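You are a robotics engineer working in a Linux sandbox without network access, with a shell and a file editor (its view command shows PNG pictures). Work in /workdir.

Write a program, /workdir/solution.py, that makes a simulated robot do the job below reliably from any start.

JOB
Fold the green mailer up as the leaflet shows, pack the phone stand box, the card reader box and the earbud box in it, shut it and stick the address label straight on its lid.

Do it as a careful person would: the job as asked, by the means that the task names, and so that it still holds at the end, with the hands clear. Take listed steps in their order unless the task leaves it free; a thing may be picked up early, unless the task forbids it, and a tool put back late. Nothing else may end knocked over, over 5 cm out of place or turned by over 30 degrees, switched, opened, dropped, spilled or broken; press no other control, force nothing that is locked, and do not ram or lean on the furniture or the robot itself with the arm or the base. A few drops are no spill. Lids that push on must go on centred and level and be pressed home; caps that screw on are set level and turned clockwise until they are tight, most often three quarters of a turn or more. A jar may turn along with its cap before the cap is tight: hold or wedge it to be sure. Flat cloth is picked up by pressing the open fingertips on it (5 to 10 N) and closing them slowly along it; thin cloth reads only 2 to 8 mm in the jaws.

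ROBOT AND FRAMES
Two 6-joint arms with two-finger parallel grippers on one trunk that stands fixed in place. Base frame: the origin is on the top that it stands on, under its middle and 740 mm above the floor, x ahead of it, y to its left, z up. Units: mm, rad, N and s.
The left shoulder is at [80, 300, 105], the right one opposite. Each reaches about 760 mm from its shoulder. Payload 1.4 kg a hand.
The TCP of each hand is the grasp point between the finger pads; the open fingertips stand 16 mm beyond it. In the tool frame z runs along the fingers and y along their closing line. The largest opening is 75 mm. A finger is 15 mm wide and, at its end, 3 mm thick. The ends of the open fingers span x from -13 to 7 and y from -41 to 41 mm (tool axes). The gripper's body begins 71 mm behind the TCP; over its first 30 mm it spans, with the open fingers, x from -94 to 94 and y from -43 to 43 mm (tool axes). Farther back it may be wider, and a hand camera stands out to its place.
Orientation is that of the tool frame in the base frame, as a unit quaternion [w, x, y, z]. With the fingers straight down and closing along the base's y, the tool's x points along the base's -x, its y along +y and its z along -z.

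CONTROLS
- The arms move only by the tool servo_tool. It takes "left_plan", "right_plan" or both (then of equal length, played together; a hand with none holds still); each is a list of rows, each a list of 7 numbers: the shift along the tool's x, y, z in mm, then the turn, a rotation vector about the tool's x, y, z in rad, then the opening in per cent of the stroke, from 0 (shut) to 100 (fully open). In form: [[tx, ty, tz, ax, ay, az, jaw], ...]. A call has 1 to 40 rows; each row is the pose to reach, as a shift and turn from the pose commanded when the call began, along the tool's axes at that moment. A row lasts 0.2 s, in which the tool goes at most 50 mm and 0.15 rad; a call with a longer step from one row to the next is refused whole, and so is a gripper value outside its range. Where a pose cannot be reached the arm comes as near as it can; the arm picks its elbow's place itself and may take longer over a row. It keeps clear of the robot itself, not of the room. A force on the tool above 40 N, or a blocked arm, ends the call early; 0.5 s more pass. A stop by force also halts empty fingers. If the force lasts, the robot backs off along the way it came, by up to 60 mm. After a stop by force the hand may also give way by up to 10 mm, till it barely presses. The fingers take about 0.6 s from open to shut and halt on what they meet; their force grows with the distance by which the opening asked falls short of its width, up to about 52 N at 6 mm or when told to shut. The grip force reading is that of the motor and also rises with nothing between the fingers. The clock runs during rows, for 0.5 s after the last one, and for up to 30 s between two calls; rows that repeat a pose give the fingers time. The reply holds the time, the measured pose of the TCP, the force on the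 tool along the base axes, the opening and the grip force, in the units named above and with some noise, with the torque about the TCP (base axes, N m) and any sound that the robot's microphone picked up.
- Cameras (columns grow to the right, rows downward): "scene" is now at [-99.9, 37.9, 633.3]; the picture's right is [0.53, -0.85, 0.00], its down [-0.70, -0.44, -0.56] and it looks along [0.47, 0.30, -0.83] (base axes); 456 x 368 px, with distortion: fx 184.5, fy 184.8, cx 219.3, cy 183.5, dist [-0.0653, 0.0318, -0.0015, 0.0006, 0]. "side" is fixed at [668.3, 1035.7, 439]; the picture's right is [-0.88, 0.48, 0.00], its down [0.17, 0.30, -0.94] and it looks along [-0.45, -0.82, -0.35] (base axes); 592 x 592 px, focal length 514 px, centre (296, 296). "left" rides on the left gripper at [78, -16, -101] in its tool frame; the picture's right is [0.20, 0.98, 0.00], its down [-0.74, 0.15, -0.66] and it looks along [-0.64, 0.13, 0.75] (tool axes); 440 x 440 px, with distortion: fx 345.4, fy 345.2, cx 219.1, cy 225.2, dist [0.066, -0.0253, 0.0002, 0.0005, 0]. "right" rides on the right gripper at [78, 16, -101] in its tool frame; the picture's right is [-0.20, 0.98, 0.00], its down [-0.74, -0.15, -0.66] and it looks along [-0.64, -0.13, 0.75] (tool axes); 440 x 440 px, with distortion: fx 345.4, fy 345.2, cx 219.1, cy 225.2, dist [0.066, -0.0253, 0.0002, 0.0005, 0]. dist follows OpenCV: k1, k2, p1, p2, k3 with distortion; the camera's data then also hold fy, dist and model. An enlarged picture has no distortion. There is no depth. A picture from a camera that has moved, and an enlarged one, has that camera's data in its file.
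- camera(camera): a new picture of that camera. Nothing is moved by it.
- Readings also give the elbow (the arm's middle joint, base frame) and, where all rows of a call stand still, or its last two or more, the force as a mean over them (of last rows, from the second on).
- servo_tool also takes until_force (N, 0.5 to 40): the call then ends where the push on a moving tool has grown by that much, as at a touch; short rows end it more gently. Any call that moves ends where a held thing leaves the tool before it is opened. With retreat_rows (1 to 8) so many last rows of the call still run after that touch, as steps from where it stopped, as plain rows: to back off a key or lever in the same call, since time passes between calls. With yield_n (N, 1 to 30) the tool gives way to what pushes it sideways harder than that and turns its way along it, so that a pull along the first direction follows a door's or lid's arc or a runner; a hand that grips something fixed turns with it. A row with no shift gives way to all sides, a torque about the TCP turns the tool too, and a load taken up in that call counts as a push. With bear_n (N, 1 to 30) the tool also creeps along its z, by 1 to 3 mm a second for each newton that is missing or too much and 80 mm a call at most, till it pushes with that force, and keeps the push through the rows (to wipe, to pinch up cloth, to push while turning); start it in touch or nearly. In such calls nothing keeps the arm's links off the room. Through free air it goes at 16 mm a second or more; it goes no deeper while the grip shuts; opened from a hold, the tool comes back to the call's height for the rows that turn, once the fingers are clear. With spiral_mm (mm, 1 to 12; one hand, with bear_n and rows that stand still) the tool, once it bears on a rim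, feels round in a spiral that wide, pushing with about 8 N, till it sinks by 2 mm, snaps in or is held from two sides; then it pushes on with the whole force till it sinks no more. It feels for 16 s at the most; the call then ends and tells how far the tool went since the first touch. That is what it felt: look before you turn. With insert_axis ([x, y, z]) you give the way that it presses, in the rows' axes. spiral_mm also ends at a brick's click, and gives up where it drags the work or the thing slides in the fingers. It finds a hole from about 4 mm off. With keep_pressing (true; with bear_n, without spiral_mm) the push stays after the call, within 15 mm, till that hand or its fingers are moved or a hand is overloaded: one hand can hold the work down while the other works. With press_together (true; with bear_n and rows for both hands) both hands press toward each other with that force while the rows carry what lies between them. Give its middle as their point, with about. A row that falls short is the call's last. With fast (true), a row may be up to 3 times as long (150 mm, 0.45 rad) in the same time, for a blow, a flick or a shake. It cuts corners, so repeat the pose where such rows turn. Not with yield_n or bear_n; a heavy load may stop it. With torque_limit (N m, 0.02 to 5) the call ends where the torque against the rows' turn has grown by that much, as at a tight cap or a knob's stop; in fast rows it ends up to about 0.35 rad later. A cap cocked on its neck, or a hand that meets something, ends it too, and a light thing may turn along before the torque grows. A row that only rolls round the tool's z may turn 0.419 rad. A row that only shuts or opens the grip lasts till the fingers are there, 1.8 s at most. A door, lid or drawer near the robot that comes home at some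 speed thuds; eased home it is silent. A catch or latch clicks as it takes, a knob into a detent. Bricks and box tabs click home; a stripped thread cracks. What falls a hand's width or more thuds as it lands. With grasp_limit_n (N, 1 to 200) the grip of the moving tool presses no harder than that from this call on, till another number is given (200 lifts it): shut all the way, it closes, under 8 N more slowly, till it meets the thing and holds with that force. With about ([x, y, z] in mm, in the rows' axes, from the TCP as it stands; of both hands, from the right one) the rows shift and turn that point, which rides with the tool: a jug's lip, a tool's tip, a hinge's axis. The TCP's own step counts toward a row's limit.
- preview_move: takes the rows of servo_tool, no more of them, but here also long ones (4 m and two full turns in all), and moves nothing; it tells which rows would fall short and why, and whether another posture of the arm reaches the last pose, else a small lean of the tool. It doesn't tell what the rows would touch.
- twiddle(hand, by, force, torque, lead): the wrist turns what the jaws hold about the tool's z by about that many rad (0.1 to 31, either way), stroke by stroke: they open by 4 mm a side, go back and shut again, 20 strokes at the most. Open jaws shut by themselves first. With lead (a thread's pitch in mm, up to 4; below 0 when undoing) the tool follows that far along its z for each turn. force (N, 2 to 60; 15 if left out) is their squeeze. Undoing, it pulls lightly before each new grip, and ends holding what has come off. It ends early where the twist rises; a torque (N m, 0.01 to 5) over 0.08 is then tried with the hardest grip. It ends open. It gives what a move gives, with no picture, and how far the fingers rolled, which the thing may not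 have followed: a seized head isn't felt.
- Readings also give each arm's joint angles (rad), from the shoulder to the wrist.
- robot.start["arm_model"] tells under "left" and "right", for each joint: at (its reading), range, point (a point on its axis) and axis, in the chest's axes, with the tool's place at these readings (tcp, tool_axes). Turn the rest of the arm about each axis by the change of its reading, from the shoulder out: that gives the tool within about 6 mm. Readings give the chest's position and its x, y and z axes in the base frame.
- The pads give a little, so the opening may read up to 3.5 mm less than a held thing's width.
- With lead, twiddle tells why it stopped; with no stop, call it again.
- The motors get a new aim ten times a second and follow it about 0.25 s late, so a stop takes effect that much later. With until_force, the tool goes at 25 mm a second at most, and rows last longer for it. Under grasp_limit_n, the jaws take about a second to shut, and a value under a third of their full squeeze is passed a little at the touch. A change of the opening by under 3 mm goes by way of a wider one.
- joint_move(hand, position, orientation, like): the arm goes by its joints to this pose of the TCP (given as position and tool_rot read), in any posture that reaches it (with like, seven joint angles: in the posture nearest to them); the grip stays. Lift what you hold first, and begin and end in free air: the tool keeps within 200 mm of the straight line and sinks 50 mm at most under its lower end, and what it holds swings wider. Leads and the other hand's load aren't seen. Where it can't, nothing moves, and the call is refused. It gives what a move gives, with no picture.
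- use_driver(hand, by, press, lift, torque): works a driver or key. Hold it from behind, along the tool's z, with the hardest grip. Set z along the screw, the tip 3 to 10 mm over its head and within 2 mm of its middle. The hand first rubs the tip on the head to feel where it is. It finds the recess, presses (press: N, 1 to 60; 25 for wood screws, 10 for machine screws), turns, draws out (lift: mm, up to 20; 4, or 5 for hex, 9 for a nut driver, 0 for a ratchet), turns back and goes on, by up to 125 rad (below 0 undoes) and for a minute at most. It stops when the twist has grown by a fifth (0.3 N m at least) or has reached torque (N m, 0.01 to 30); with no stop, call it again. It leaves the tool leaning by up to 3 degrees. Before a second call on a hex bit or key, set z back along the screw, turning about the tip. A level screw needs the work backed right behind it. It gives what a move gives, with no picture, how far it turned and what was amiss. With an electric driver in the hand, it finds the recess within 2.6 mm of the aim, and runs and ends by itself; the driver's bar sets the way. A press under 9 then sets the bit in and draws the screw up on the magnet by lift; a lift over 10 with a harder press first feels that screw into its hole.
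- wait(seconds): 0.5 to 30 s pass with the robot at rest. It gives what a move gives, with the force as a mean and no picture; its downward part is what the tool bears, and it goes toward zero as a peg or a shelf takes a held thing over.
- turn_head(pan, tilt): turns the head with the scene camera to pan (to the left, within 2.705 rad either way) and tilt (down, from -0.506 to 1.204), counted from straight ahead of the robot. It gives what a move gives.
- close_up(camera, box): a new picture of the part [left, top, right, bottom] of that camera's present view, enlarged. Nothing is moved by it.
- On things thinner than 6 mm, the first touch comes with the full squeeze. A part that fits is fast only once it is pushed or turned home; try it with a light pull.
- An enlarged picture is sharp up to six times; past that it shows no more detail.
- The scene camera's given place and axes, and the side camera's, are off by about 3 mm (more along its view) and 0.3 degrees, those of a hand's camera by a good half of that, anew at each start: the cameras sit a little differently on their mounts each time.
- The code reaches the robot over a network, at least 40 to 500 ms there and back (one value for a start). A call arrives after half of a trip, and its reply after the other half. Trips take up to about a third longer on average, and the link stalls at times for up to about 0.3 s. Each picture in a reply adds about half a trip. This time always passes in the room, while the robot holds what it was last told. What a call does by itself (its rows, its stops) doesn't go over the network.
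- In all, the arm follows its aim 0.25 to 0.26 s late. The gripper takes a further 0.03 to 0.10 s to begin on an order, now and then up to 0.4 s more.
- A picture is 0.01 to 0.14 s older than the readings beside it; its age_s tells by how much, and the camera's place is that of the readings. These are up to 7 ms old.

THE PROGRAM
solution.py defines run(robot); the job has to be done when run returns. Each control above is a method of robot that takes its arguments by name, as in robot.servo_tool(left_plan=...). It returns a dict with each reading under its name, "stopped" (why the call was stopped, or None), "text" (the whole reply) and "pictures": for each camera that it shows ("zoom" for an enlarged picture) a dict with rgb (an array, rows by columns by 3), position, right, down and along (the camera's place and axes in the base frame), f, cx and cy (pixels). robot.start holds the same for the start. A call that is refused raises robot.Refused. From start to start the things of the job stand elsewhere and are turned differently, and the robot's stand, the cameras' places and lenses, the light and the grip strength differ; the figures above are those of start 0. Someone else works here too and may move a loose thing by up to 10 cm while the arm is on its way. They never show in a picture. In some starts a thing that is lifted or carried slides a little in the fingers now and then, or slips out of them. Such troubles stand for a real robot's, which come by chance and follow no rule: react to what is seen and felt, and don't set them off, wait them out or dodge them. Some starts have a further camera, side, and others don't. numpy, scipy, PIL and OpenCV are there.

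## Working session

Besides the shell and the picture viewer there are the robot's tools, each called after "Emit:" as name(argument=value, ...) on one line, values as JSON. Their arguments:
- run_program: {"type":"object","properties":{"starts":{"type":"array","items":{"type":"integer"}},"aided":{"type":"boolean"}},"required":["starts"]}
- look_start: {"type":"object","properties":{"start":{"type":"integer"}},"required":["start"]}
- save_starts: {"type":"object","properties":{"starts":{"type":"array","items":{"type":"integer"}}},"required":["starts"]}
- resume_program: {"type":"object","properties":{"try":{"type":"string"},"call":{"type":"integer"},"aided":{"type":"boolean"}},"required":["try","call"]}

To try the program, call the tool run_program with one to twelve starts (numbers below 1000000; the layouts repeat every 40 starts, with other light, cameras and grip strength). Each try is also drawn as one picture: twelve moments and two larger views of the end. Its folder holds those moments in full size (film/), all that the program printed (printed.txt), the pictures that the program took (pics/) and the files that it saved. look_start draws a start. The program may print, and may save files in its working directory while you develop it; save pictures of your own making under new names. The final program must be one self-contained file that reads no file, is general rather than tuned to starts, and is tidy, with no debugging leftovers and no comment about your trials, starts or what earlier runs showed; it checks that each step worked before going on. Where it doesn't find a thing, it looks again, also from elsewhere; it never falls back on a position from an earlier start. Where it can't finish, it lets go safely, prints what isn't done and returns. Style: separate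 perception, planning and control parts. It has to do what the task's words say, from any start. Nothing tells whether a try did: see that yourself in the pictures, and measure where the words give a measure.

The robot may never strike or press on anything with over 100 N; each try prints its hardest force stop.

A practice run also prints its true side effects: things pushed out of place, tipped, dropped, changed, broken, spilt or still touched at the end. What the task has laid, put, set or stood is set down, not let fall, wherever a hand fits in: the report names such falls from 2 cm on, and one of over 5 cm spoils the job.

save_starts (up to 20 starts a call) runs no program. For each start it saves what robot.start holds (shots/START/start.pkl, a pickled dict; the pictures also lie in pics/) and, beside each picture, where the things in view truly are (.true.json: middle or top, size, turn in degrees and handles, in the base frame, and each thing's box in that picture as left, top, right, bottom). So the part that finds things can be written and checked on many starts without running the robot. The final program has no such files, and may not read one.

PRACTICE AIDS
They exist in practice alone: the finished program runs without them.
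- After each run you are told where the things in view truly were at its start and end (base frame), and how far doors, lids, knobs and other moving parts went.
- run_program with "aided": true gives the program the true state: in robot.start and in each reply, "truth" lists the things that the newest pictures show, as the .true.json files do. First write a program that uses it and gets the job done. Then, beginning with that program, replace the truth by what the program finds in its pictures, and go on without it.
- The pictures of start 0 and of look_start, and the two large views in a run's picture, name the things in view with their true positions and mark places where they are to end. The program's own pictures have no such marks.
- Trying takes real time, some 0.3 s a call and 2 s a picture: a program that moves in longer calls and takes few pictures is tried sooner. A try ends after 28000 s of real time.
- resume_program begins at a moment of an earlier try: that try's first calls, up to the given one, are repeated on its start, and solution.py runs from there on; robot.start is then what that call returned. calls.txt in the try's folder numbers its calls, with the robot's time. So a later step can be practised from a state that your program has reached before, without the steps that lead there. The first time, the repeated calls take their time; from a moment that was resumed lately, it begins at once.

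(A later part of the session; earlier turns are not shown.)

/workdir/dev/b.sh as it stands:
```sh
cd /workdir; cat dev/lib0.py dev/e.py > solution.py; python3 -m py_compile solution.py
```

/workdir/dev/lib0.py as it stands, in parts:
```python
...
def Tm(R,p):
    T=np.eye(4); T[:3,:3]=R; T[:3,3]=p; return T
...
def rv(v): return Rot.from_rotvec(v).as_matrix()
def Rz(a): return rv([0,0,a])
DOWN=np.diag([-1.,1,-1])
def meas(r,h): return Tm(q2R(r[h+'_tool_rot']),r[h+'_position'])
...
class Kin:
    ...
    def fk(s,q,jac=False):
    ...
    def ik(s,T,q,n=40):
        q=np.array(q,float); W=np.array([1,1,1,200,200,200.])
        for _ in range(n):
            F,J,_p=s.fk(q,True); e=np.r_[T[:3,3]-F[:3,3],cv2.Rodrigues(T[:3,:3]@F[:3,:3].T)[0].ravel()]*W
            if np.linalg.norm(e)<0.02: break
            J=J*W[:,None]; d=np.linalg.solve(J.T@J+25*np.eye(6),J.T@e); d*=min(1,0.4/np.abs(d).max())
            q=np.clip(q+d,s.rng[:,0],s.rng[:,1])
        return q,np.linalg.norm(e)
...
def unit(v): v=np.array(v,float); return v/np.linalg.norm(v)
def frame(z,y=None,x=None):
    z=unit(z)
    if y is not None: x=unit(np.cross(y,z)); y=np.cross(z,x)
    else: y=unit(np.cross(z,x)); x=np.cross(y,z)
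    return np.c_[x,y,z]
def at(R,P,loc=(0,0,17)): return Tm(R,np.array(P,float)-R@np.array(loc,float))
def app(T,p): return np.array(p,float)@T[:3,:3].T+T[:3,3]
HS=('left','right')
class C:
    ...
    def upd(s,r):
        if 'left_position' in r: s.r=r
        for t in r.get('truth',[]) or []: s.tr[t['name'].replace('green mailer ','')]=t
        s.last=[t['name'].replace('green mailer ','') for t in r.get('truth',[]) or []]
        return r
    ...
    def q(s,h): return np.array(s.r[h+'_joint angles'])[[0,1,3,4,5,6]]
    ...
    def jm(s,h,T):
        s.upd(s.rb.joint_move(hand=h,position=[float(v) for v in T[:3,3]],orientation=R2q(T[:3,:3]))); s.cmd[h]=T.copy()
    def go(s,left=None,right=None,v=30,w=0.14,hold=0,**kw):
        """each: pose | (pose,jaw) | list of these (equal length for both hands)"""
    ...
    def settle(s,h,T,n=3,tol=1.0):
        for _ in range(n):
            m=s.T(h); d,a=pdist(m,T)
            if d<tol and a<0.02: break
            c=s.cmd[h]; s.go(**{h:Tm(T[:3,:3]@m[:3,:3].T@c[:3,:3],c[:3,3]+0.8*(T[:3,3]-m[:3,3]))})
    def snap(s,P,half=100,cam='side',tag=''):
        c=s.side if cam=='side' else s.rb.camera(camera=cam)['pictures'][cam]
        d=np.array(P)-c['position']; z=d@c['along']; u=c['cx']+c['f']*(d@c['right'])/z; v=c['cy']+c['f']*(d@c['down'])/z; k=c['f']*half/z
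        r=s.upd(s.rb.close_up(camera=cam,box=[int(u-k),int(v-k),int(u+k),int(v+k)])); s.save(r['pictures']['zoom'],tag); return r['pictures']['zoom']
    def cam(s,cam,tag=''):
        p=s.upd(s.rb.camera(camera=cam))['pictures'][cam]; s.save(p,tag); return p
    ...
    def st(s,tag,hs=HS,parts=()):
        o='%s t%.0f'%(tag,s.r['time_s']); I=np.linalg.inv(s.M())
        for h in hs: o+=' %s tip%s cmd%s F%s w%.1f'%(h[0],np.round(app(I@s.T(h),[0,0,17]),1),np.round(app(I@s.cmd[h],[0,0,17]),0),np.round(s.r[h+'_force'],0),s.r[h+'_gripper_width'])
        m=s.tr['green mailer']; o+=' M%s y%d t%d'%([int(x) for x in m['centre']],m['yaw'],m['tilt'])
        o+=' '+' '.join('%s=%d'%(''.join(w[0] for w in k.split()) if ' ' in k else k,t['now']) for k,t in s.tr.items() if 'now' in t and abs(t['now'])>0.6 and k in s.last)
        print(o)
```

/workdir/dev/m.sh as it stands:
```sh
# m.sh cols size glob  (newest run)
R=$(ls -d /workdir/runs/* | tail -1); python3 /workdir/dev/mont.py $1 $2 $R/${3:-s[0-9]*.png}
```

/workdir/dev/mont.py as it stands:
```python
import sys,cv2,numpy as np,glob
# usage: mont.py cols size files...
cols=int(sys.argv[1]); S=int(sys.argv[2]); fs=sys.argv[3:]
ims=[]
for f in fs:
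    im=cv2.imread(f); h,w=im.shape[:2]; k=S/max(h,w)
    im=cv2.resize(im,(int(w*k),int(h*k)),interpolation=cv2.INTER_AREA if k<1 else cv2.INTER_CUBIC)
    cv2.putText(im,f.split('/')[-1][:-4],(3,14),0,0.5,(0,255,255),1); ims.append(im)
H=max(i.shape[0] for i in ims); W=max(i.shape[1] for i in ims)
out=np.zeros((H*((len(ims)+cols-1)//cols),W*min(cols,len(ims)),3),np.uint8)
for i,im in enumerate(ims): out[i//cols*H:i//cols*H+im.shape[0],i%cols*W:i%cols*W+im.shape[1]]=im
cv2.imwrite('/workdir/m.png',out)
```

Emit:
run_program(starts=[23], aided=true)

```text
start 23: the program ran to its end; ended at 41 s after 28 calls; force stops 0; side effects: order is still touched; picture: runs/010_start23/film.png
truly, at the start (base frame, mm): green mailer middle [259.0, 95.0, 2.0], turned 86.0 degrees; phone stand box middle [284.0, -264.0, 9.0], turned 64.0 degrees; green mailer inside top [255.0, 95.0, 3.0], turned 86.0 degrees; card reader box middle [3.0, -109.0, 9.0], turned 95.0 degrees; earbud box middle [328.0, -152.0, 10.0], turned -24.0 degrees; address label middle [266.0, 519.0, 75.0], turned 106.0 degrees; green mailer right front ear middle [360.0, 216.0, 2.0], turned to -0.0 degrees (shut 90.0, open 0.0); green mailer right inner wall middle [272.0, 301.0, 2.0], turned to 0.0 degrees (shut 90.0, open 0.0); green mailer right wall top middle [270.0, 266.0, 2.0], turned to 0.0 degrees (shut 90.0, open 0.0); green mailer right outer wall middle [268.0, 230.0, 2.0], turned to 0.0 degrees (shut 90.0, open 0.0); green mailer front wall middle [352.0, 89.0, 2.0], turned to 0.0 degrees (shut 90.0, open 0.0); green mailer right back ear middle [175.0, 228.0, 2.0], turned to 0.0 degrees (shut 90.0, open 0.0); green mailer left inner wall middle [246.0, -112.0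, 2.0], turned to 0.0 degrees (shut 90.0, open 0.0); label feeder middle [230.0, 509.0, 38.0], turned 106.0 degrees; green mailer left front ear middle [343.0, -38.0, 2.0], turned to -0.0 degrees (shut 90.0, open 0.0); green mailer left wall top middle [248.0, -77.0, 2.0], turned to 0.0 degrees (shut 90.0, open 0.0)
truly, at the end (base frame, mm): green mailer middle [259.0, 96.0, 2.0], turned 86.0 degrees; phone stand box middle [284.0, -264.0, 9.0], turned 64.0 degrees; green mailer inside top [255.0, 96.0, 3.0], turned 86.0 degrees; card reader box middle [3.0, -109.0, 9.0], turned 95.0 degrees; earbud box middle [328.0, -152.0, 10.0], turned -24.0 degrees; address label middle [266.0, 519.0, 75.0], turned 106.0 degrees; green mailer left outer wall middle [250.0, -40.0, 2.0], turned to 0.0 degrees (shut 90.0, open 0.0); green mailer right inner wall middle [272.0, 303.0, 2.0], turned to 0.0 degrees (shut 90.0, open 0.0); green mailer back wall middle [165.0, 102.0, 2.0], turned to 0.0 degrees (shut 90.0, open 0.0); green mailer left back ear middle [158.0, -25.0, 2.0], turned to 0.0 degrees (shut 90.0, open 0.0); green mailer right wall top middle [270.0, 268.0, 2.0], turned to -0.0 degrees (shut 90.0, open 0.0); green mailer left wall top middle [248.0, -75.0, 2.0], turned to -0.0 degrees (shut 90.0, open 0.0); green mailer front wall middle [352.0, 90.0, 2.0], turned to 0.0 degrees (shut 90.0, open 0.0); green mailer left front ear middle [343.0, -37.0, 2.0], turned to 0.0 degrees (shut 90.0, open 0.0); green mailer right outer wall middle [268.0, 232.0, 2.0], turned to 0.0 degrees (shut 90.0, open 0.0); green mailer left inner wall middle [245.0, -111.0, 2.0], turned to -0.0 degrees (shut 90.0, open 0.0)
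truly, parts that move: green mailer right front ear turns from 90 (shut) to 0 (open) degrees: -0 at the start, -0 to -0 on the way, -0 at the end; green mailer right inner wall turns from 90 (shut) to 0 (open) degrees: 0 at the start, 0 to 0 on the way, 0 at the end; green mailer right wall top turns from 90 (shut) to 0 (open) degrees: 0 at the start, 0 to 0 on the way, -0 at the end; green mailer right outer wall turns from 90 (shut) to 0 (open) degrees: 0 at the start, 0 to 0 on the way, 0 at the end; green mailer front wall turns from 90 (shut) to 0 (open) degrees: 0 at the start, 0 to 0 on the way, 0 at the end; green mailer right back ear turns from 90 (shut) to 0 (open) degrees: 0 at the start, 0 to 0 on the way, 0 at the end; green mailer left inner wall turns from 90 (shut) to 0 (open) degrees: 0 at the start, 0 to 0 on the way, -0 at the end; green mailer left front ear turns from 90 (shut) to 0 (open) degrees: -0 at the start, -0 to -0 on the way, 0 at the end
[ -3.3 249.4  -1.9]
[ -3.6 246.4  -2.2]
[ -2.8 246.5  -1.4] [0.0, -0.0, -0.0]
[  1.9 241.   -0.1] [0.0, -0.0, -0.0]
[  0.4 234.9   7.7] [0.0, -0.0, -0.0]
[ -4.1 247.9  -1.9]
[ -4.3 244.4  -2.7]
[ -1.9 240.8  -1.2] [0.0, -0.0, -0.0]
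[  0.5 241.1   0.1] [0.0, -0.0, -0.0]
[ -0.1 234.2   7.4] [0.0, -0.0, -0.0]
[ -4.  247.9  -2. ]
[ -4.8 244.2  -3. ]
[ -3.1 244.7  -1.5] [0.0, -0.0, -0.0]
[ -0.3 241.2   0.2] [0.0, -0.0, -0.0]
[  0.3 234.3   7.2] [0.0, -0.0, -0.0]
[ -0.  229.5  21.7] [0.0, -0.0, -0.0]
[  0.1 222.3  39.3] [0.0, -0.0, -0.0]
[  0.4 210.8  59.7] [0.0, -0.0, 0.0]
rel [0.0, -0.0, 0.0]
5s [0.0, -0.0, 0.0]
```

```bash
cd /workdir; cat > dev/e.py <<'E'
def run(robot):
    c=C(robot); M=c.M(); X,Y,Z=M[:3,:3].T
    p=lambda *a: app(M,a)
    tip=lambda h,loc: np.round(app(np.linalg.inv(M)@c.T(h),loc),1)
    # pinch on front wall, left hand
    c.snap(p(90,0,0),60)
    R=frame(-Z+0.04*X,y=X); lo=(0,37.5,17); li=(0,-37.5,17)
    T=at(R,p(56.5,50,20),li); c.go(left=(T,75)); c.settle('left',T)
    d=c.cmd['left']@np.linalg.inv(T)
    T=at(R,p(56.5,50,-4),li); c.go(left=d@T,v=8); print(tip('left',li),tip('left',lo),c.r['left_force'])
    c.cam('left')
    c.go(left=(None,64),hold=3); c.st('sq',['left']);print(tip('left',li),tip('left',lo),c.r['left_finger_force']); c.cam('left')
    for a in [4,8,12,20,30]:
        Ra=rv(-Y*np.radians(a))@R
        c.go(left=(d@at(Ra,p(56.5+2,50,-4),(0,-33,17)),64-a*0.1),w=0.03); print(a,tip('left',li),tip('left',lo),c.r['left_finger_force'],c.r['left_gripper_width'],c.tr['front wall']['now'])
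    c.cam('left')
    c.go(left=(None,75),hold=2); c.go(left=at(R,p(56,50,60),li)); c.st('rel',['left'])
    M=c.M()
    # drag method on right side
    Rr=frame([0.0,0.45,-1],x=[-1,-0.8,0])
    c.go(right=(at(Rr,p(0,-60,30)),0)); c.go(right=at(Rr,p(0,-60,-2)))
    c.snap(p(0,200,0),60)
    A=lambda: [c.tr[k]['now'] for k in ('right outer wall','right wall top','right inner wall')]
    t=np.radians(30); R=frame(-Z*np.cos(t)-Y*np.sin(t),y=Y); loc=(0,37.5,17)
    c.go(left=(at(R,p(0,248,60),loc),75)); c.go(left=at(R,p(0,248,-6),loc),v=10); print(tip('left',loc))
    c.go(right=at(Rr,p(0,-40,-2)),v=4); c.st('drag')
    c.go(left=at(R,p(0,244,-6),loc),v=4); print(tip('left',loc))
    for zz in [-2,2,6,12]:
        c.go(left=at(R,p(0,244,zz),loc),v=2); print(tip('left',loc),A())
    M=c.M()
    for a in np.radians([12,20,30]):
        c.go(left=at(R,p(0,103+131*np.cos(a)-a*12,-3+131*np.sin(a)),loc),v=3); print(tip('left',loc),A())
    c.snap(p(0,190,50),100)
    c.go(left=at(R,p(0,255,60),loc)); print('rel',A())
    c.upd(robot.wait(seconds=5)); print('5s',A()); c.snap(p(0,190,50),100)
    t=np.radians(50); R=frame(-Z*np.cos(t)-Y*np.sin(t),y=Y)
    if A()[0]<4: return
    for amax in [45,70,90,110,130,150]:
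        a0=np.radians(A()[0])
        c.go(left=[(at(R,p(0,265,60)),0),at(R,p(0,265,max(4,137*np.sin(a0)-20))),at(R,p(0,230,max(4,137*np.sin(a0)-20)))])
        pts=[at(R,p(0,103+r*np.cos(a)+5*np.sin(a),r*np.sin(a)-5*np.cos(a))) for a in np.radians(np.linspace(max(20,A()[0]),amax,8)) for r in [max(55,120-(np.degrees(a)-20)*3)]]
        c.go(left=pts,v=10); a1=A(); f=c.r['left_force']
        c.snap(p(0,130,50),130)
        c.go(left=pts[::-1][:6]+[at(R,p(0,265,15))],v=15); a2=A(); c.upd(robot.wait(seconds=10)); print(amax,a1,f,a2,A())
E
sh dev/b.sh
```

```text
(no output)
```

Emit:
run_program(starts=[23], aided=true)

```text
start 23: the program ran to its end; ended at 48 s after 33 calls; force stops 0; side effects: none; picture: runs/011_start23/film.png
truly, at the start (base frame, mm): green mailer middle [259.0, 95.0, 2.0], turned 86.0 degrees; phone stand box middle [284.0, -264.0, 9.0], turned 64.0 degrees; green mailer inside top [255.0, 95.0, 3.0], turned 86.0 degrees; card reader box middle [3.0, -109.0, 9.0], turned 95.0 degrees; earbud box middle [328.0, -152.0, 10.0], turned -24.0 degrees; address label middle [266.0, 519.0, 75.0], turned 106.0 degrees; green mailer right front ear middle [360.0, 216.0, 2.0], turned to -0.0 degrees (shut 90.0, open 0.0); green mailer right inner wall middle [272.0, 301.0, 2.0], turned to 0.0 degrees (shut 90.0, open 0.0); green mailer right wall top middle [270.0, 266.0, 2.0], turned to 0.0 degrees (shut 90.0, open 0.0); green mailer right outer wall middle [268.0, 230.0, 2.0], turned to 0.0 degrees (shut 90.0, open 0.0); green mailer front wall middle [352.0, 89.0, 2.0], turned to 0.0 degrees (shut 90.0, open 0.0); green mailer right back ear middle [175.0, 228.0, 2.0], turned to 0.0 degrees (shut 90.0, open 0.0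); green mailer left inner wall middle [246.0, -112.0, 2.0], turned to 0.0 degrees (shut 90.0, open 0.0); label feeder middle [230.0, 509.0, 38.0], turned 106.0 degrees; green mailer left front ear middle [343.0, -38.0, 2.0], turned to -0.0 degrees (shut 90.0, open 0.0); green mailer left wall top middle [248.0, -77.0, 2.0], turned to 0.0 degrees (shut 90.0, open 0.0)
truly, at the end (base frame, mm): green mailer middle [268.0, 98.0, 2.0], turned 85.0 degrees; phone stand box middle [284.0, -264.0, 9.0], turned 64.0 degrees; green mailer inside top [264.0, 99.0, 3.0], turned 85.0 degrees; card reader box middle [3.0, -109.0, 9.0], turned 95.0 degrees; earbud box middle [330.0, -152.0, 10.0], turned -24.0 degrees; address label middle [266.0, 519.0, 75.0], turned 106.0 degrees; green mailer left outer wall middle [257.0, -37.0, 2.0], turned to 0.8 degrees (shut 90.0, open 0.0); green mailer right inner wall middle [285.0, 305.0, 2.0], turned to -0.0 degrees (shut 90.0, open 0.0); green mailer front wall middle [362.0, 91.0, 2.0], turned to 0.2 degrees (shut 90.0, open 0.0); green mailer right wall top middle [282.0, 270.0, 2.0], turned to -0.0 degrees (shut 90.0, open 0.0); green mailer back wall middle [174.0, 106.0, 2.0], turned to -0.1 degrees (shut 90.0, open 0.0); green mailer left front ear middle [350.0, -36.0, 2.0], turned to 0.0 degrees (shut 90.0, open 0.0); green mailer left back ear middle [165.0, -21.0, 2.0], turned to 0.1 degrees (shut 90.0, open 0.0); green mailer left wall top middle [254.0, -73.0, 3.0], turned to 0.4 degrees (shut 90.0, open 0.0); green mailer right outer wall middle [279.0, 234.0, 2.0], turned to 0.0 degrees (shut 90.0, open 0.0); green mailer right front ear middle [371.0, 218.0, 2.0], turned to 0.1 degrees (shut 90.0, open 0.0)
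truly, parts that move: green mailer right front ear turns from 90 (shut) to 0 (open) degrees: -0 at the start, -0 to 0.1 on the way, 0.1 at the end; green mailer right inner wall turns from 90 (shut) to 0 (open) degrees: 0 at the start, 0 to 0 on the way, -0 at the end; green mailer right wall top turns from 90 (shut) to 0 (open) degrees: 0 at the start, 0 to 0 on the way, -0 at the end; green mailer right outer wall turns from 90 (shut) to 0 (open) degrees: 0 at the start, 0 to 0.2 on the way, 0 at the end; green mailer front wall turns from 90 (shut) to 0 (open) degrees: 0 at the start, 0 to 0.3 on the way, 0.2 at the end; green mailer right back ear turns from 90 (shut) to 0 (open) degrees: 0 at the start, 0 to 0 on the way, -0 at the end; green mailer left inner wall turns from 90 (shut) to 0 (open) degrees: 0 at the start, 0 to 0.3 on the way, 0.3 at the end; green mailer left front ear turns from 90 (shut) to 0 (open) degrees: -0 at the start, -0 to -0 on the way, 0 at the end
[57.7 50.3  1. ] [132.6  49.3   4.4] [0.4, -1.6, 9.2]
sq t7 l tip[93.8 50.6  2.2] cmd[99. 50. -1.] F[-3.  2.  8.] w65.1 M[259, 95, 2] y86 t0 
[56.3 51.2  0.8] [131.2  49.9   3.6] 5.8
4 [55.6 51.2  1.3] [130.   49.    9.9] 0.1 63.8 0.1
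8 [55.8 51.3  1.8] [129.5  49.   15.4] 0.2 63.8 0.1
12 [55.9 51.3  2.1] [128.3  49.1  21.5] 0.0 62.7 0.1
20 [55.2 51.4  2.1] [124.3  49.3  31. ] 0.0 62.6 0.1
30 [61.6 52.7  2.6] [123.5  50.6  44.9] 0.1 60.3 0.2
rel t18 l tip[92.9 45.4 61.6] cmd[84. 48. 61.] F[-4.  2. -2.] w74.3 M[268, 98, 2] y85 t0 low=0
[ -5.2 247.8  -2.1]
drag t29 l tip[ -4.1 214.9  16.3] cmd[  1. 216.  13.] F[2. 1. 9.] w74.4 r tip[  7.1 -49.6  14.7] cmd[ -0. -40.  -2.] F[-4. -5.  0.] w0.4 M[268, 98, 2] y85 t0 low=0
[ -4.9 246.1  -2.6]
[ -4.7 246.1  -1.5] [0.0, -0.0, -0.0]
[ -2.5 245.    0.3] [0.0, -0.0, -0.0]
[ -0.8 245.7   3.7] [0.0, -0.0, -0.0]
[  0.2 245.8   9.4] [0.0, -0.0, -0.0]
[  1.  231.1  22. ] [0.0, -0.0, -0.0]
[ -0.3 223.7  39.3] [0.0, -0.0, -0.0]
[  0.6 212.8  60.1] [0.0, -0.0, -0.0]
rel [0.0, -0.0, -0.0]
5s [0.0, -0.0, -0.0]
```

```bash
cd /workdir; sh dev/m.sh 4 440 's0[2-6]*.png'
```

```text
(no output)
```

View /workdir/m.png

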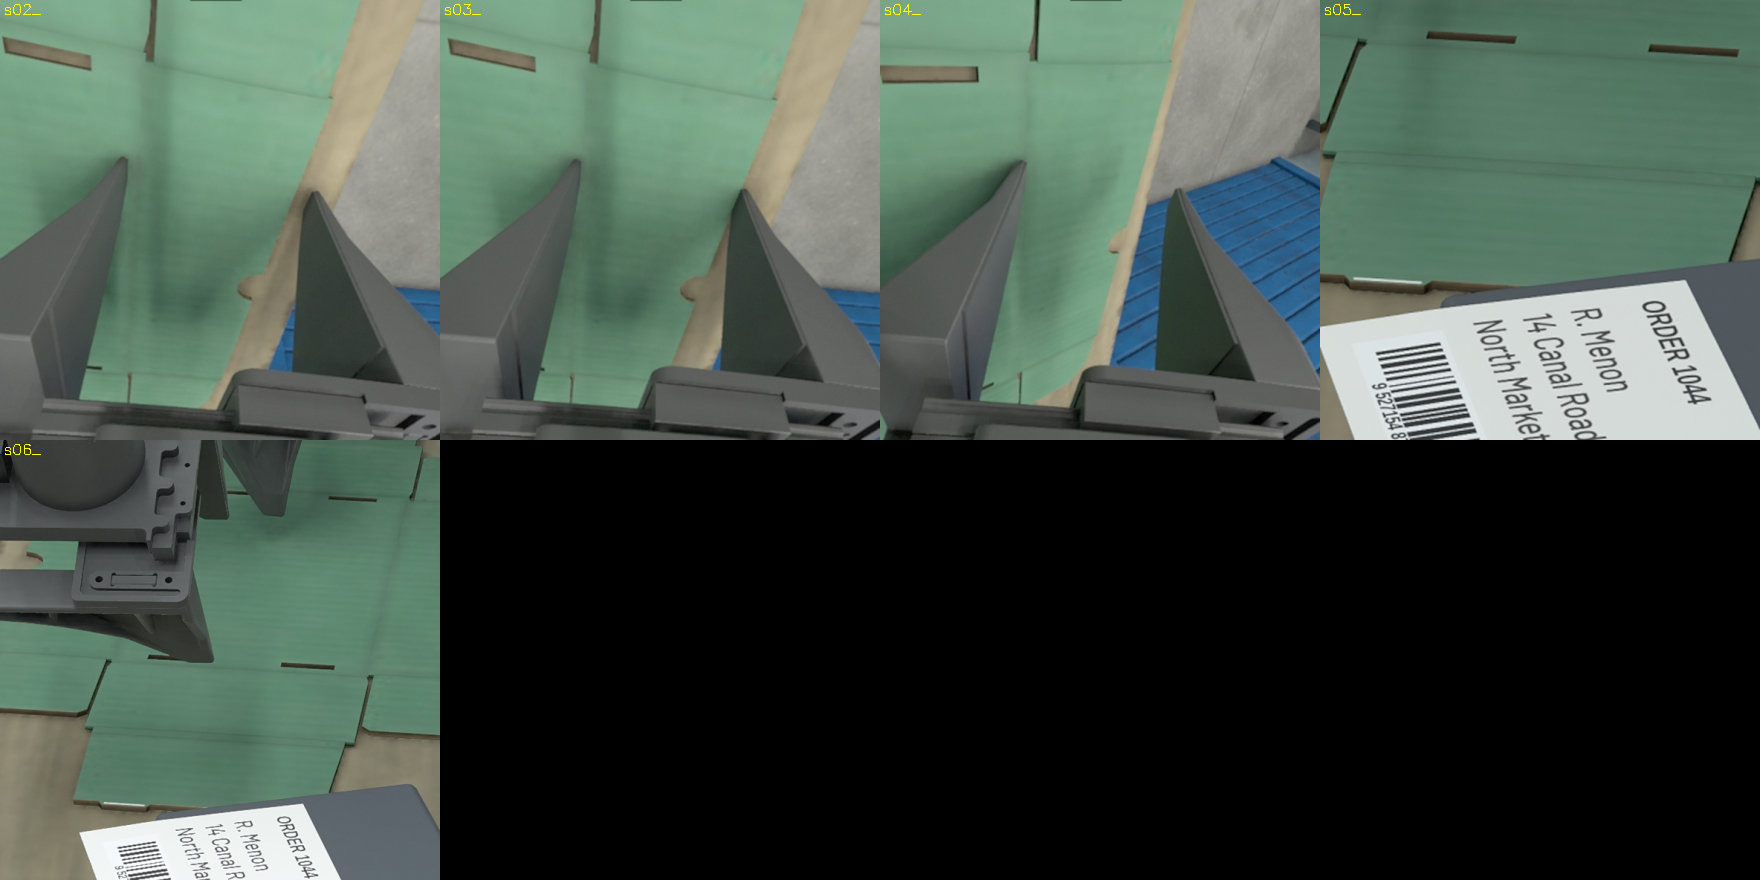

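```bash
cd /workdir
cat > dev/e.py <<'E'
def run(robot):
    c=C(robot); M=c.M(); rng=np.random.default_rng(1); L=[]; TR=[robot.start['truth']]
    strip=lambda r:{k:v for k,v in r.items() if k not in('pictures','text','truth')}
    for h in HS:
        o=HS[h=='left']; sg=1 if h=='left' else -1
        c.jm(o,Tm(Rz(-sg*0.8)@DOWN,[280,-sg*480,110]))
        base=np.array([60,sg*300,0]); n=0
        while n<26:
            P=app(M,[rng.uniform(-80,110),rng.uniform(-170,170),rng.uniform(45,120)])
            rad=unit((P-base)*[1,1,0]); tan=np.cross([0,0,1],rad)
            R=frame(np.array([0,0,-1])+rad*rng.uniform(-0.1,0.9)+tan*rng.uniform(-0.7,0.7),x=-Rz(rng.uniform(-1.6,1.6))@rad)
            T=Tm(R,P); q,e=c.kin[h].ik(T,c.q(h))
            if e>1 or (np.minimum(q-c.kin[h].rng[:,0],c.kin[h].rng[:,1]-q)<0.15).any() or np.linalg.norm(P-base)<220: continue
            n+=1
            if n%6==1: c.jm(h,T)
            else: c.go(**{h:(T,75)},hold=3)
            if 'short' in c.r['text']: print(c.r['text'][-300:])
            p=c.upd(robot.camera(camera=h)); TR.append(p['truth'])
            L.append((h,c.cmd[h].copy(),strip(c.r),p['pictures'][h],'jm' if n%6==1 else 'big'))
            for k in range(3):
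                T=Tm(rv(rng.normal(0,0.03,3))@T[:3,:3],T[:3,3]+rng.normal(0,6,3)); c.go(**{h:T},v=4,hold=3)
                L.append((h,c.cmd[h].copy(),strip(c.r),robot.camera(camera=h)['pictures'][h] if k==0 else None,'small'))
        c.go(**{h:Tm(T[:3,:3],[T[0,3],T[1,3],110])})
        c.jm(h,Tm(Rz(sg*0.3)@DOWN,[330,sg*370,125]))
    pickle.dump((L,TR,robot.start['arm_model']),open('sysid.pkl','wb'))
    r=robot.servo_tool(right_plan=[[0,0,-45*i,0,0,0,100] for i in (1,2,3)]); print(r['text'][-500:],r['stopped'],r['right_position'])
    r=robot.servo_tool(right_plan=[[0,0,30,0,0,0,100]]); print(r['right_position'])
E
sh dev/b.sh
```

```text
(no output)
```

Emit:
run_program(starts=[23], aided=true)

```text
start 23: the program ran to its end; ended at 450 s after 320 calls; force stops 1, the hardest at 40 N; side effects: none; picture: runs/012_start23/film.png
truly, at the start (base frame, mm): green mailer middle [259.0, 95.0, 2.0], turned 86.0 degrees; phone stand box middle [284.0, -264.0, 9.0], turned 64.0 degrees; green mailer inside top [255.0, 95.0, 3.0], turned 86.0 degrees; card reader box middle [3.0, -109.0, 9.0], turned 95.0 degrees; earbud box middle [328.0, -152.0, 10.0], turned -24.0 degrees; address label middle [266.0, 519.0, 75.0], turned 106.0 degrees; green mailer right front ear middle [360.0, 216.0, 2.0], turned to -0.0 degrees (shut 90.0, open 0.0); green mailer right inner wall middle [272.0, 301.0, 2.0], turned to 0.0 degrees (shut 90.0, open 0.0); green mailer right wall top middle [270.0, 266.0, 2.0], turned to 0.0 degrees (shut 90.0, open 0.0); green mailer right outer wall middle [268.0, 230.0, 2.0], turned to 0.0 degrees (shut 90.0, open 0.0); green mailer front wall middle [352.0, 89.0, 2.0], turned to 0.0 degrees (shut 90.0, open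 0.0); green mailer right back ear middle [175.0, 228.0, 2.0], turned to 0.0 degrees (shut 90.0, open 0.0); green mailer left inner wall middle [246.0, -112.0, 2.0], turned to 0.0 degrees (shut 90.0, open 0.0); label feeder middle [230.0, 509.0, 38.0], turned 106.0 degrees; green mailer left front ear middle [343.0, -38.0, 2.0], turned to -0.0 degrees (shut 90.0, open 0.0); green mailer left wall top middle [248.0, -77.0, 2.0], turned to 0.0 degrees (shut 90.0, open 0.0)
truly, at the end (base frame, mm): green mailer middle [273.0, 57.0, 2.0], turned 87.0 degrees; phone stand box middle [284.0, -264.0, 9.0], turned 64.0 degrees; green mailer inside top [269.0, 57.0, 3.0], turned 87.0 degrees; card reader box middle [3.0, -109.0, 9.0], turned 95.0 degrees; earbud box middle [348.0, -157.0, 10.0], turned -10.0 degrees; address label middle [266.0, 519.0, 75.0], turned 106.0 degrees; label feeder middle [230.0, 509.0, 38.0], turned 106.0 degrees; green mailer right inner wall middle [284.0, 264.0, 2.0], turned to -0.0 degrees (shut 90.0, open 0.0); green mailer right wall top middle [282.0, 228.0, 2.0], turned to 0.2 degrees (shut 90.0, open 0.0); green mailer left inner wall middle [262.0, -150.0, 2.0], turned to 0.0 degrees (shut 90.0, open 0.0); green mailer right outer wall middle [280.0, 193.0, 2.0], turned to -0.0 degrees (shut 90.0, open 0.0); green mailer left wall top middle [264.0, -115.0, 2.0], turned to 0.0 degrees (shut 90.0, open 0.0); green mailer right back ear middle [187.0, 189.0, 2.0], turned to 0.4 degrees (shut 90.0, open 0.0); green mailer right front ear middle [373.0, 179.0, 2.0], turned to 0.0 degrees (shut 90.0, open 0.0); green mailer left front ear middle [359.0, -75.0, 2.0], turned to 0.0 degrees (shut 90.0, open 0.0); green mailer left outer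 wall middle [266.0, -79.0, 2.0], turned to -0.0 degrees (shut 90.0, open 0.0)
truly, parts that move: green mailer right front ear turns from 90 (shut) to 0 (open) degrees: -0 at the start, -0 to -0 on the way, 0 at the end; green mailer right inner wall turns from 90 (shut) to 0 (open) degrees: 0 at the start, 0 to 0 on the way, -0 at the end; green mailer right wall top turns from 90 (shut) to 0 (open) degrees: 0 at the start, 0 to 0.2 on the way, 0.2 at the end; green mailer right outer wall turns from 90 (shut) to 0 (open) degrees: 0 at the start, 0 to 0 on the way, -0 at the end; green mailer front wall turns from 90 (shut) to 0 (open) degrees: 0 at the start, 0 to 0 on the way, 0 at the end; green mailer right back ear turns from 90 (shut) to 0 (open) degrees: 0 at the start, 0 to 0.4 on the way, 0.4 at the end; green mailer left inner wall turns from 90 (shut) to 0 (open) degrees: 0 at the start, 0 to 0 on the way, 0 at the end; green mailer left front ear turns from 90 (shut) to 0 (open) degrees: -0 at the start, -0 to -0 on the way, 0 at the end
STOP stopped in row 8 (left hand): the force on the tool passed its limit at 40 N (the readings are from after the stop); the commanded pose is now the measured one
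t_finger_force: 0.2
right_joint angles: [-0.258, 0.206, 0.0, 1.4, 1.517, 1.566, 0.031]
right_elbow: [131.0, -317.4, 363.6]
right hand out of reach, approached as far as the arm can: row 2 (row 2: joint 4 at its end (1 is at the shoulder); short by 41.0 mm and 0.0 rad)
right joints allow a turn about the tool's z of: [2.094, -2.094]
chest position: [0.1, -0.3, 105.0]
chest axes: [[1.0, 0.0, 0.0], [0.0, 1.0, 0.0], [0.0, 0.0, 1.0]]
head pan, tilt: [0.298, 1.201]
stops so far: 1, the hardest at 40 N None [332.6, -370.1, 173.7]
[324.2, -368.1, 145.6]
```

```bash
cd /workdir; cat > dev/t3.py <<'E'
exec(open('/workdir/dev/lib0.py').read())
np.set_printoptions(precision=4)
L,TR,am=pickle.load(open('/workdir/runs/012_start23/sysid.pkl','rb'))
for h in HS:
    K=Kin(am[h],np.array([0,0,105.])); E=[];D=[];TAU=[];DIR=[];kind=[];qp=None;Q=[]
    for hh,cmd,r,p,k in L:
        if hh!=h: continue
        q=np.array(r[h+'_joint angles'])[[0,1,3,4,5,6]]; F,J,_=K.fk(q,True); T=meas(r,h)
        E.append(np.r_[T[:3,3]-F[:3,3],Rot.from_matrix(T[:3,:3]@F[:3,:3].T).as_rotvec()*1000])
        qm,_=K.ik(T,q); qc,e=K.ik(cmd,q); D.append(qc-qm); Q.append(qc)
        J[:3]/=1000; TAU.append(-J.T@np.r_[r[h+'_force'],r[h+'_moment']]); DIR.append(qc-qp if qp is not None else qc*0); qp=qc; kind.append(k)
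    E,D,TAU,DIR,Q=map(np.array,(E,D,TAU,DIR,Q)); ok=np.abs(D).max(1)<0.08
    print(h,'fk err',E.mean(0),E.std(0),ok.sum(),len(ok))
    for j in range(6):
        A=np.c_[D[ok,j],np.ones(ok.sum())]; k=np.linalg.lstsq(A,TAU[ok,j],rcond=None)[0]
        o=[]
        for kk in ('big','small','jm'):
            m=ok&(np.array(kind)==kk)&(np.abs(DIR[:,j])>[.012,.02,.02,.05,.04,.06][j]); s=np.sign(DIR[m,j]); o.append('%s %.4f+-%.4f(n%d)'%(kk,(D[m,j]*s).mean(),(D[m,j]*s).std(),m.sum()))
        print(j,'kp %.1f off %.2f res %.3f'%(k[0],k[1],(TAU[ok,j]-A@k).std()),'bias %.4f'%D[ok,j].mean(),*o)
E
python3 dev/t3.py
```

```text
left fk err [-0.0318 -0.0001 -0.0376  0.0965  0.2642 -0.0404] [0.2364 0.2454 0.2668 1.1682 1.1011 1.052 ] 104 104
0 kp 75.9 off -0.02 res 0.446 bias -0.0004 big 0.0004+-0.0014(n20) small 0.0012+-0.0022(n48) jm 0.0023+-0.0021(n4)
1 kp 101.4 off -0.00 res 0.892 bias 0.0005 big 0.0027+-0.0027(n20) small 0.0047+-0.0043(n42) jm 0.0036+-0.0017(n3)
2 kp 239.9 off 0.05 res 1.104 bias -0.0004 big 0.0018+-0.0029(n21) small 0.0022+-0.0036(n49) jm 0.0040+-0.0021(n4)
3 kp -24.5 off -0.11 res 0.853 bias -0.0021 big 0.0058+-0.0045(n19) small 0.0092+-0.0059(n20) jm 0.0262+-0.0055(n4)
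4 kp 4.9 off -0.00 res 0.198 bias -0.0008 big 0.0059+-0.0061(n20) small 0.0097+-0.0140(n19) jm 0.0214+-0.0065(n4)
5 kp 3.0 off -0.00 res 0.122 bias 0.0006 big 0.0076+-0.0030(n21) small 0.0093+-0.0041(n8) jm 0.0406+-0.0075(n4)
right fk err [ 0.0421 -0.006  -0.0646 -0.0141  0.0336 -0.1267] [0.2472 0.2326 0.272  0.9838 1.182  1.2181] 82 104
0 kp 67.1 off 0.01 res 0.554 bias -0.0007 big -0.0002+-0.0015(n16) small 0.0010+-0.0019(n37) jm 0.0018+-0.0003(n3)
1 kp -19.1 off -0.12 res 0.552 bias 0.0023 big 0.0008+-0.0065(n16) small 0.0070+-0.0084(n36) jm 0.0061+-0.0031(n4)
2 kp 37.5 off 0.16 res 1.484 bias -0.0065 big -0.0025+-0.0130(n16) small 0.0040+-0.0181(n42) jm 0.0047+-0.0028(n4)
3 kp -36.8 off 0.13 res 0.947 bias 0.0041 big 0.0078+-0.0111(n16) small 0.0118+-0.0117(n21) jm 0.0221+-0.0052(n4)
4 kp 0.2 off 0.01 res 0.189 bias -0.0013 big 0.0072+-0.0048(n15) small 0.0073+-0.0029(n15) jm 0.0164+-0.0066(n4)
5 kp 4.6 off 0.01 res 0.164 bias -0.0025 big 0.0077+-0.0031(n14) small 0.0065+-0.0029(n8) jm 0.0366+-0.0170(n4)
```

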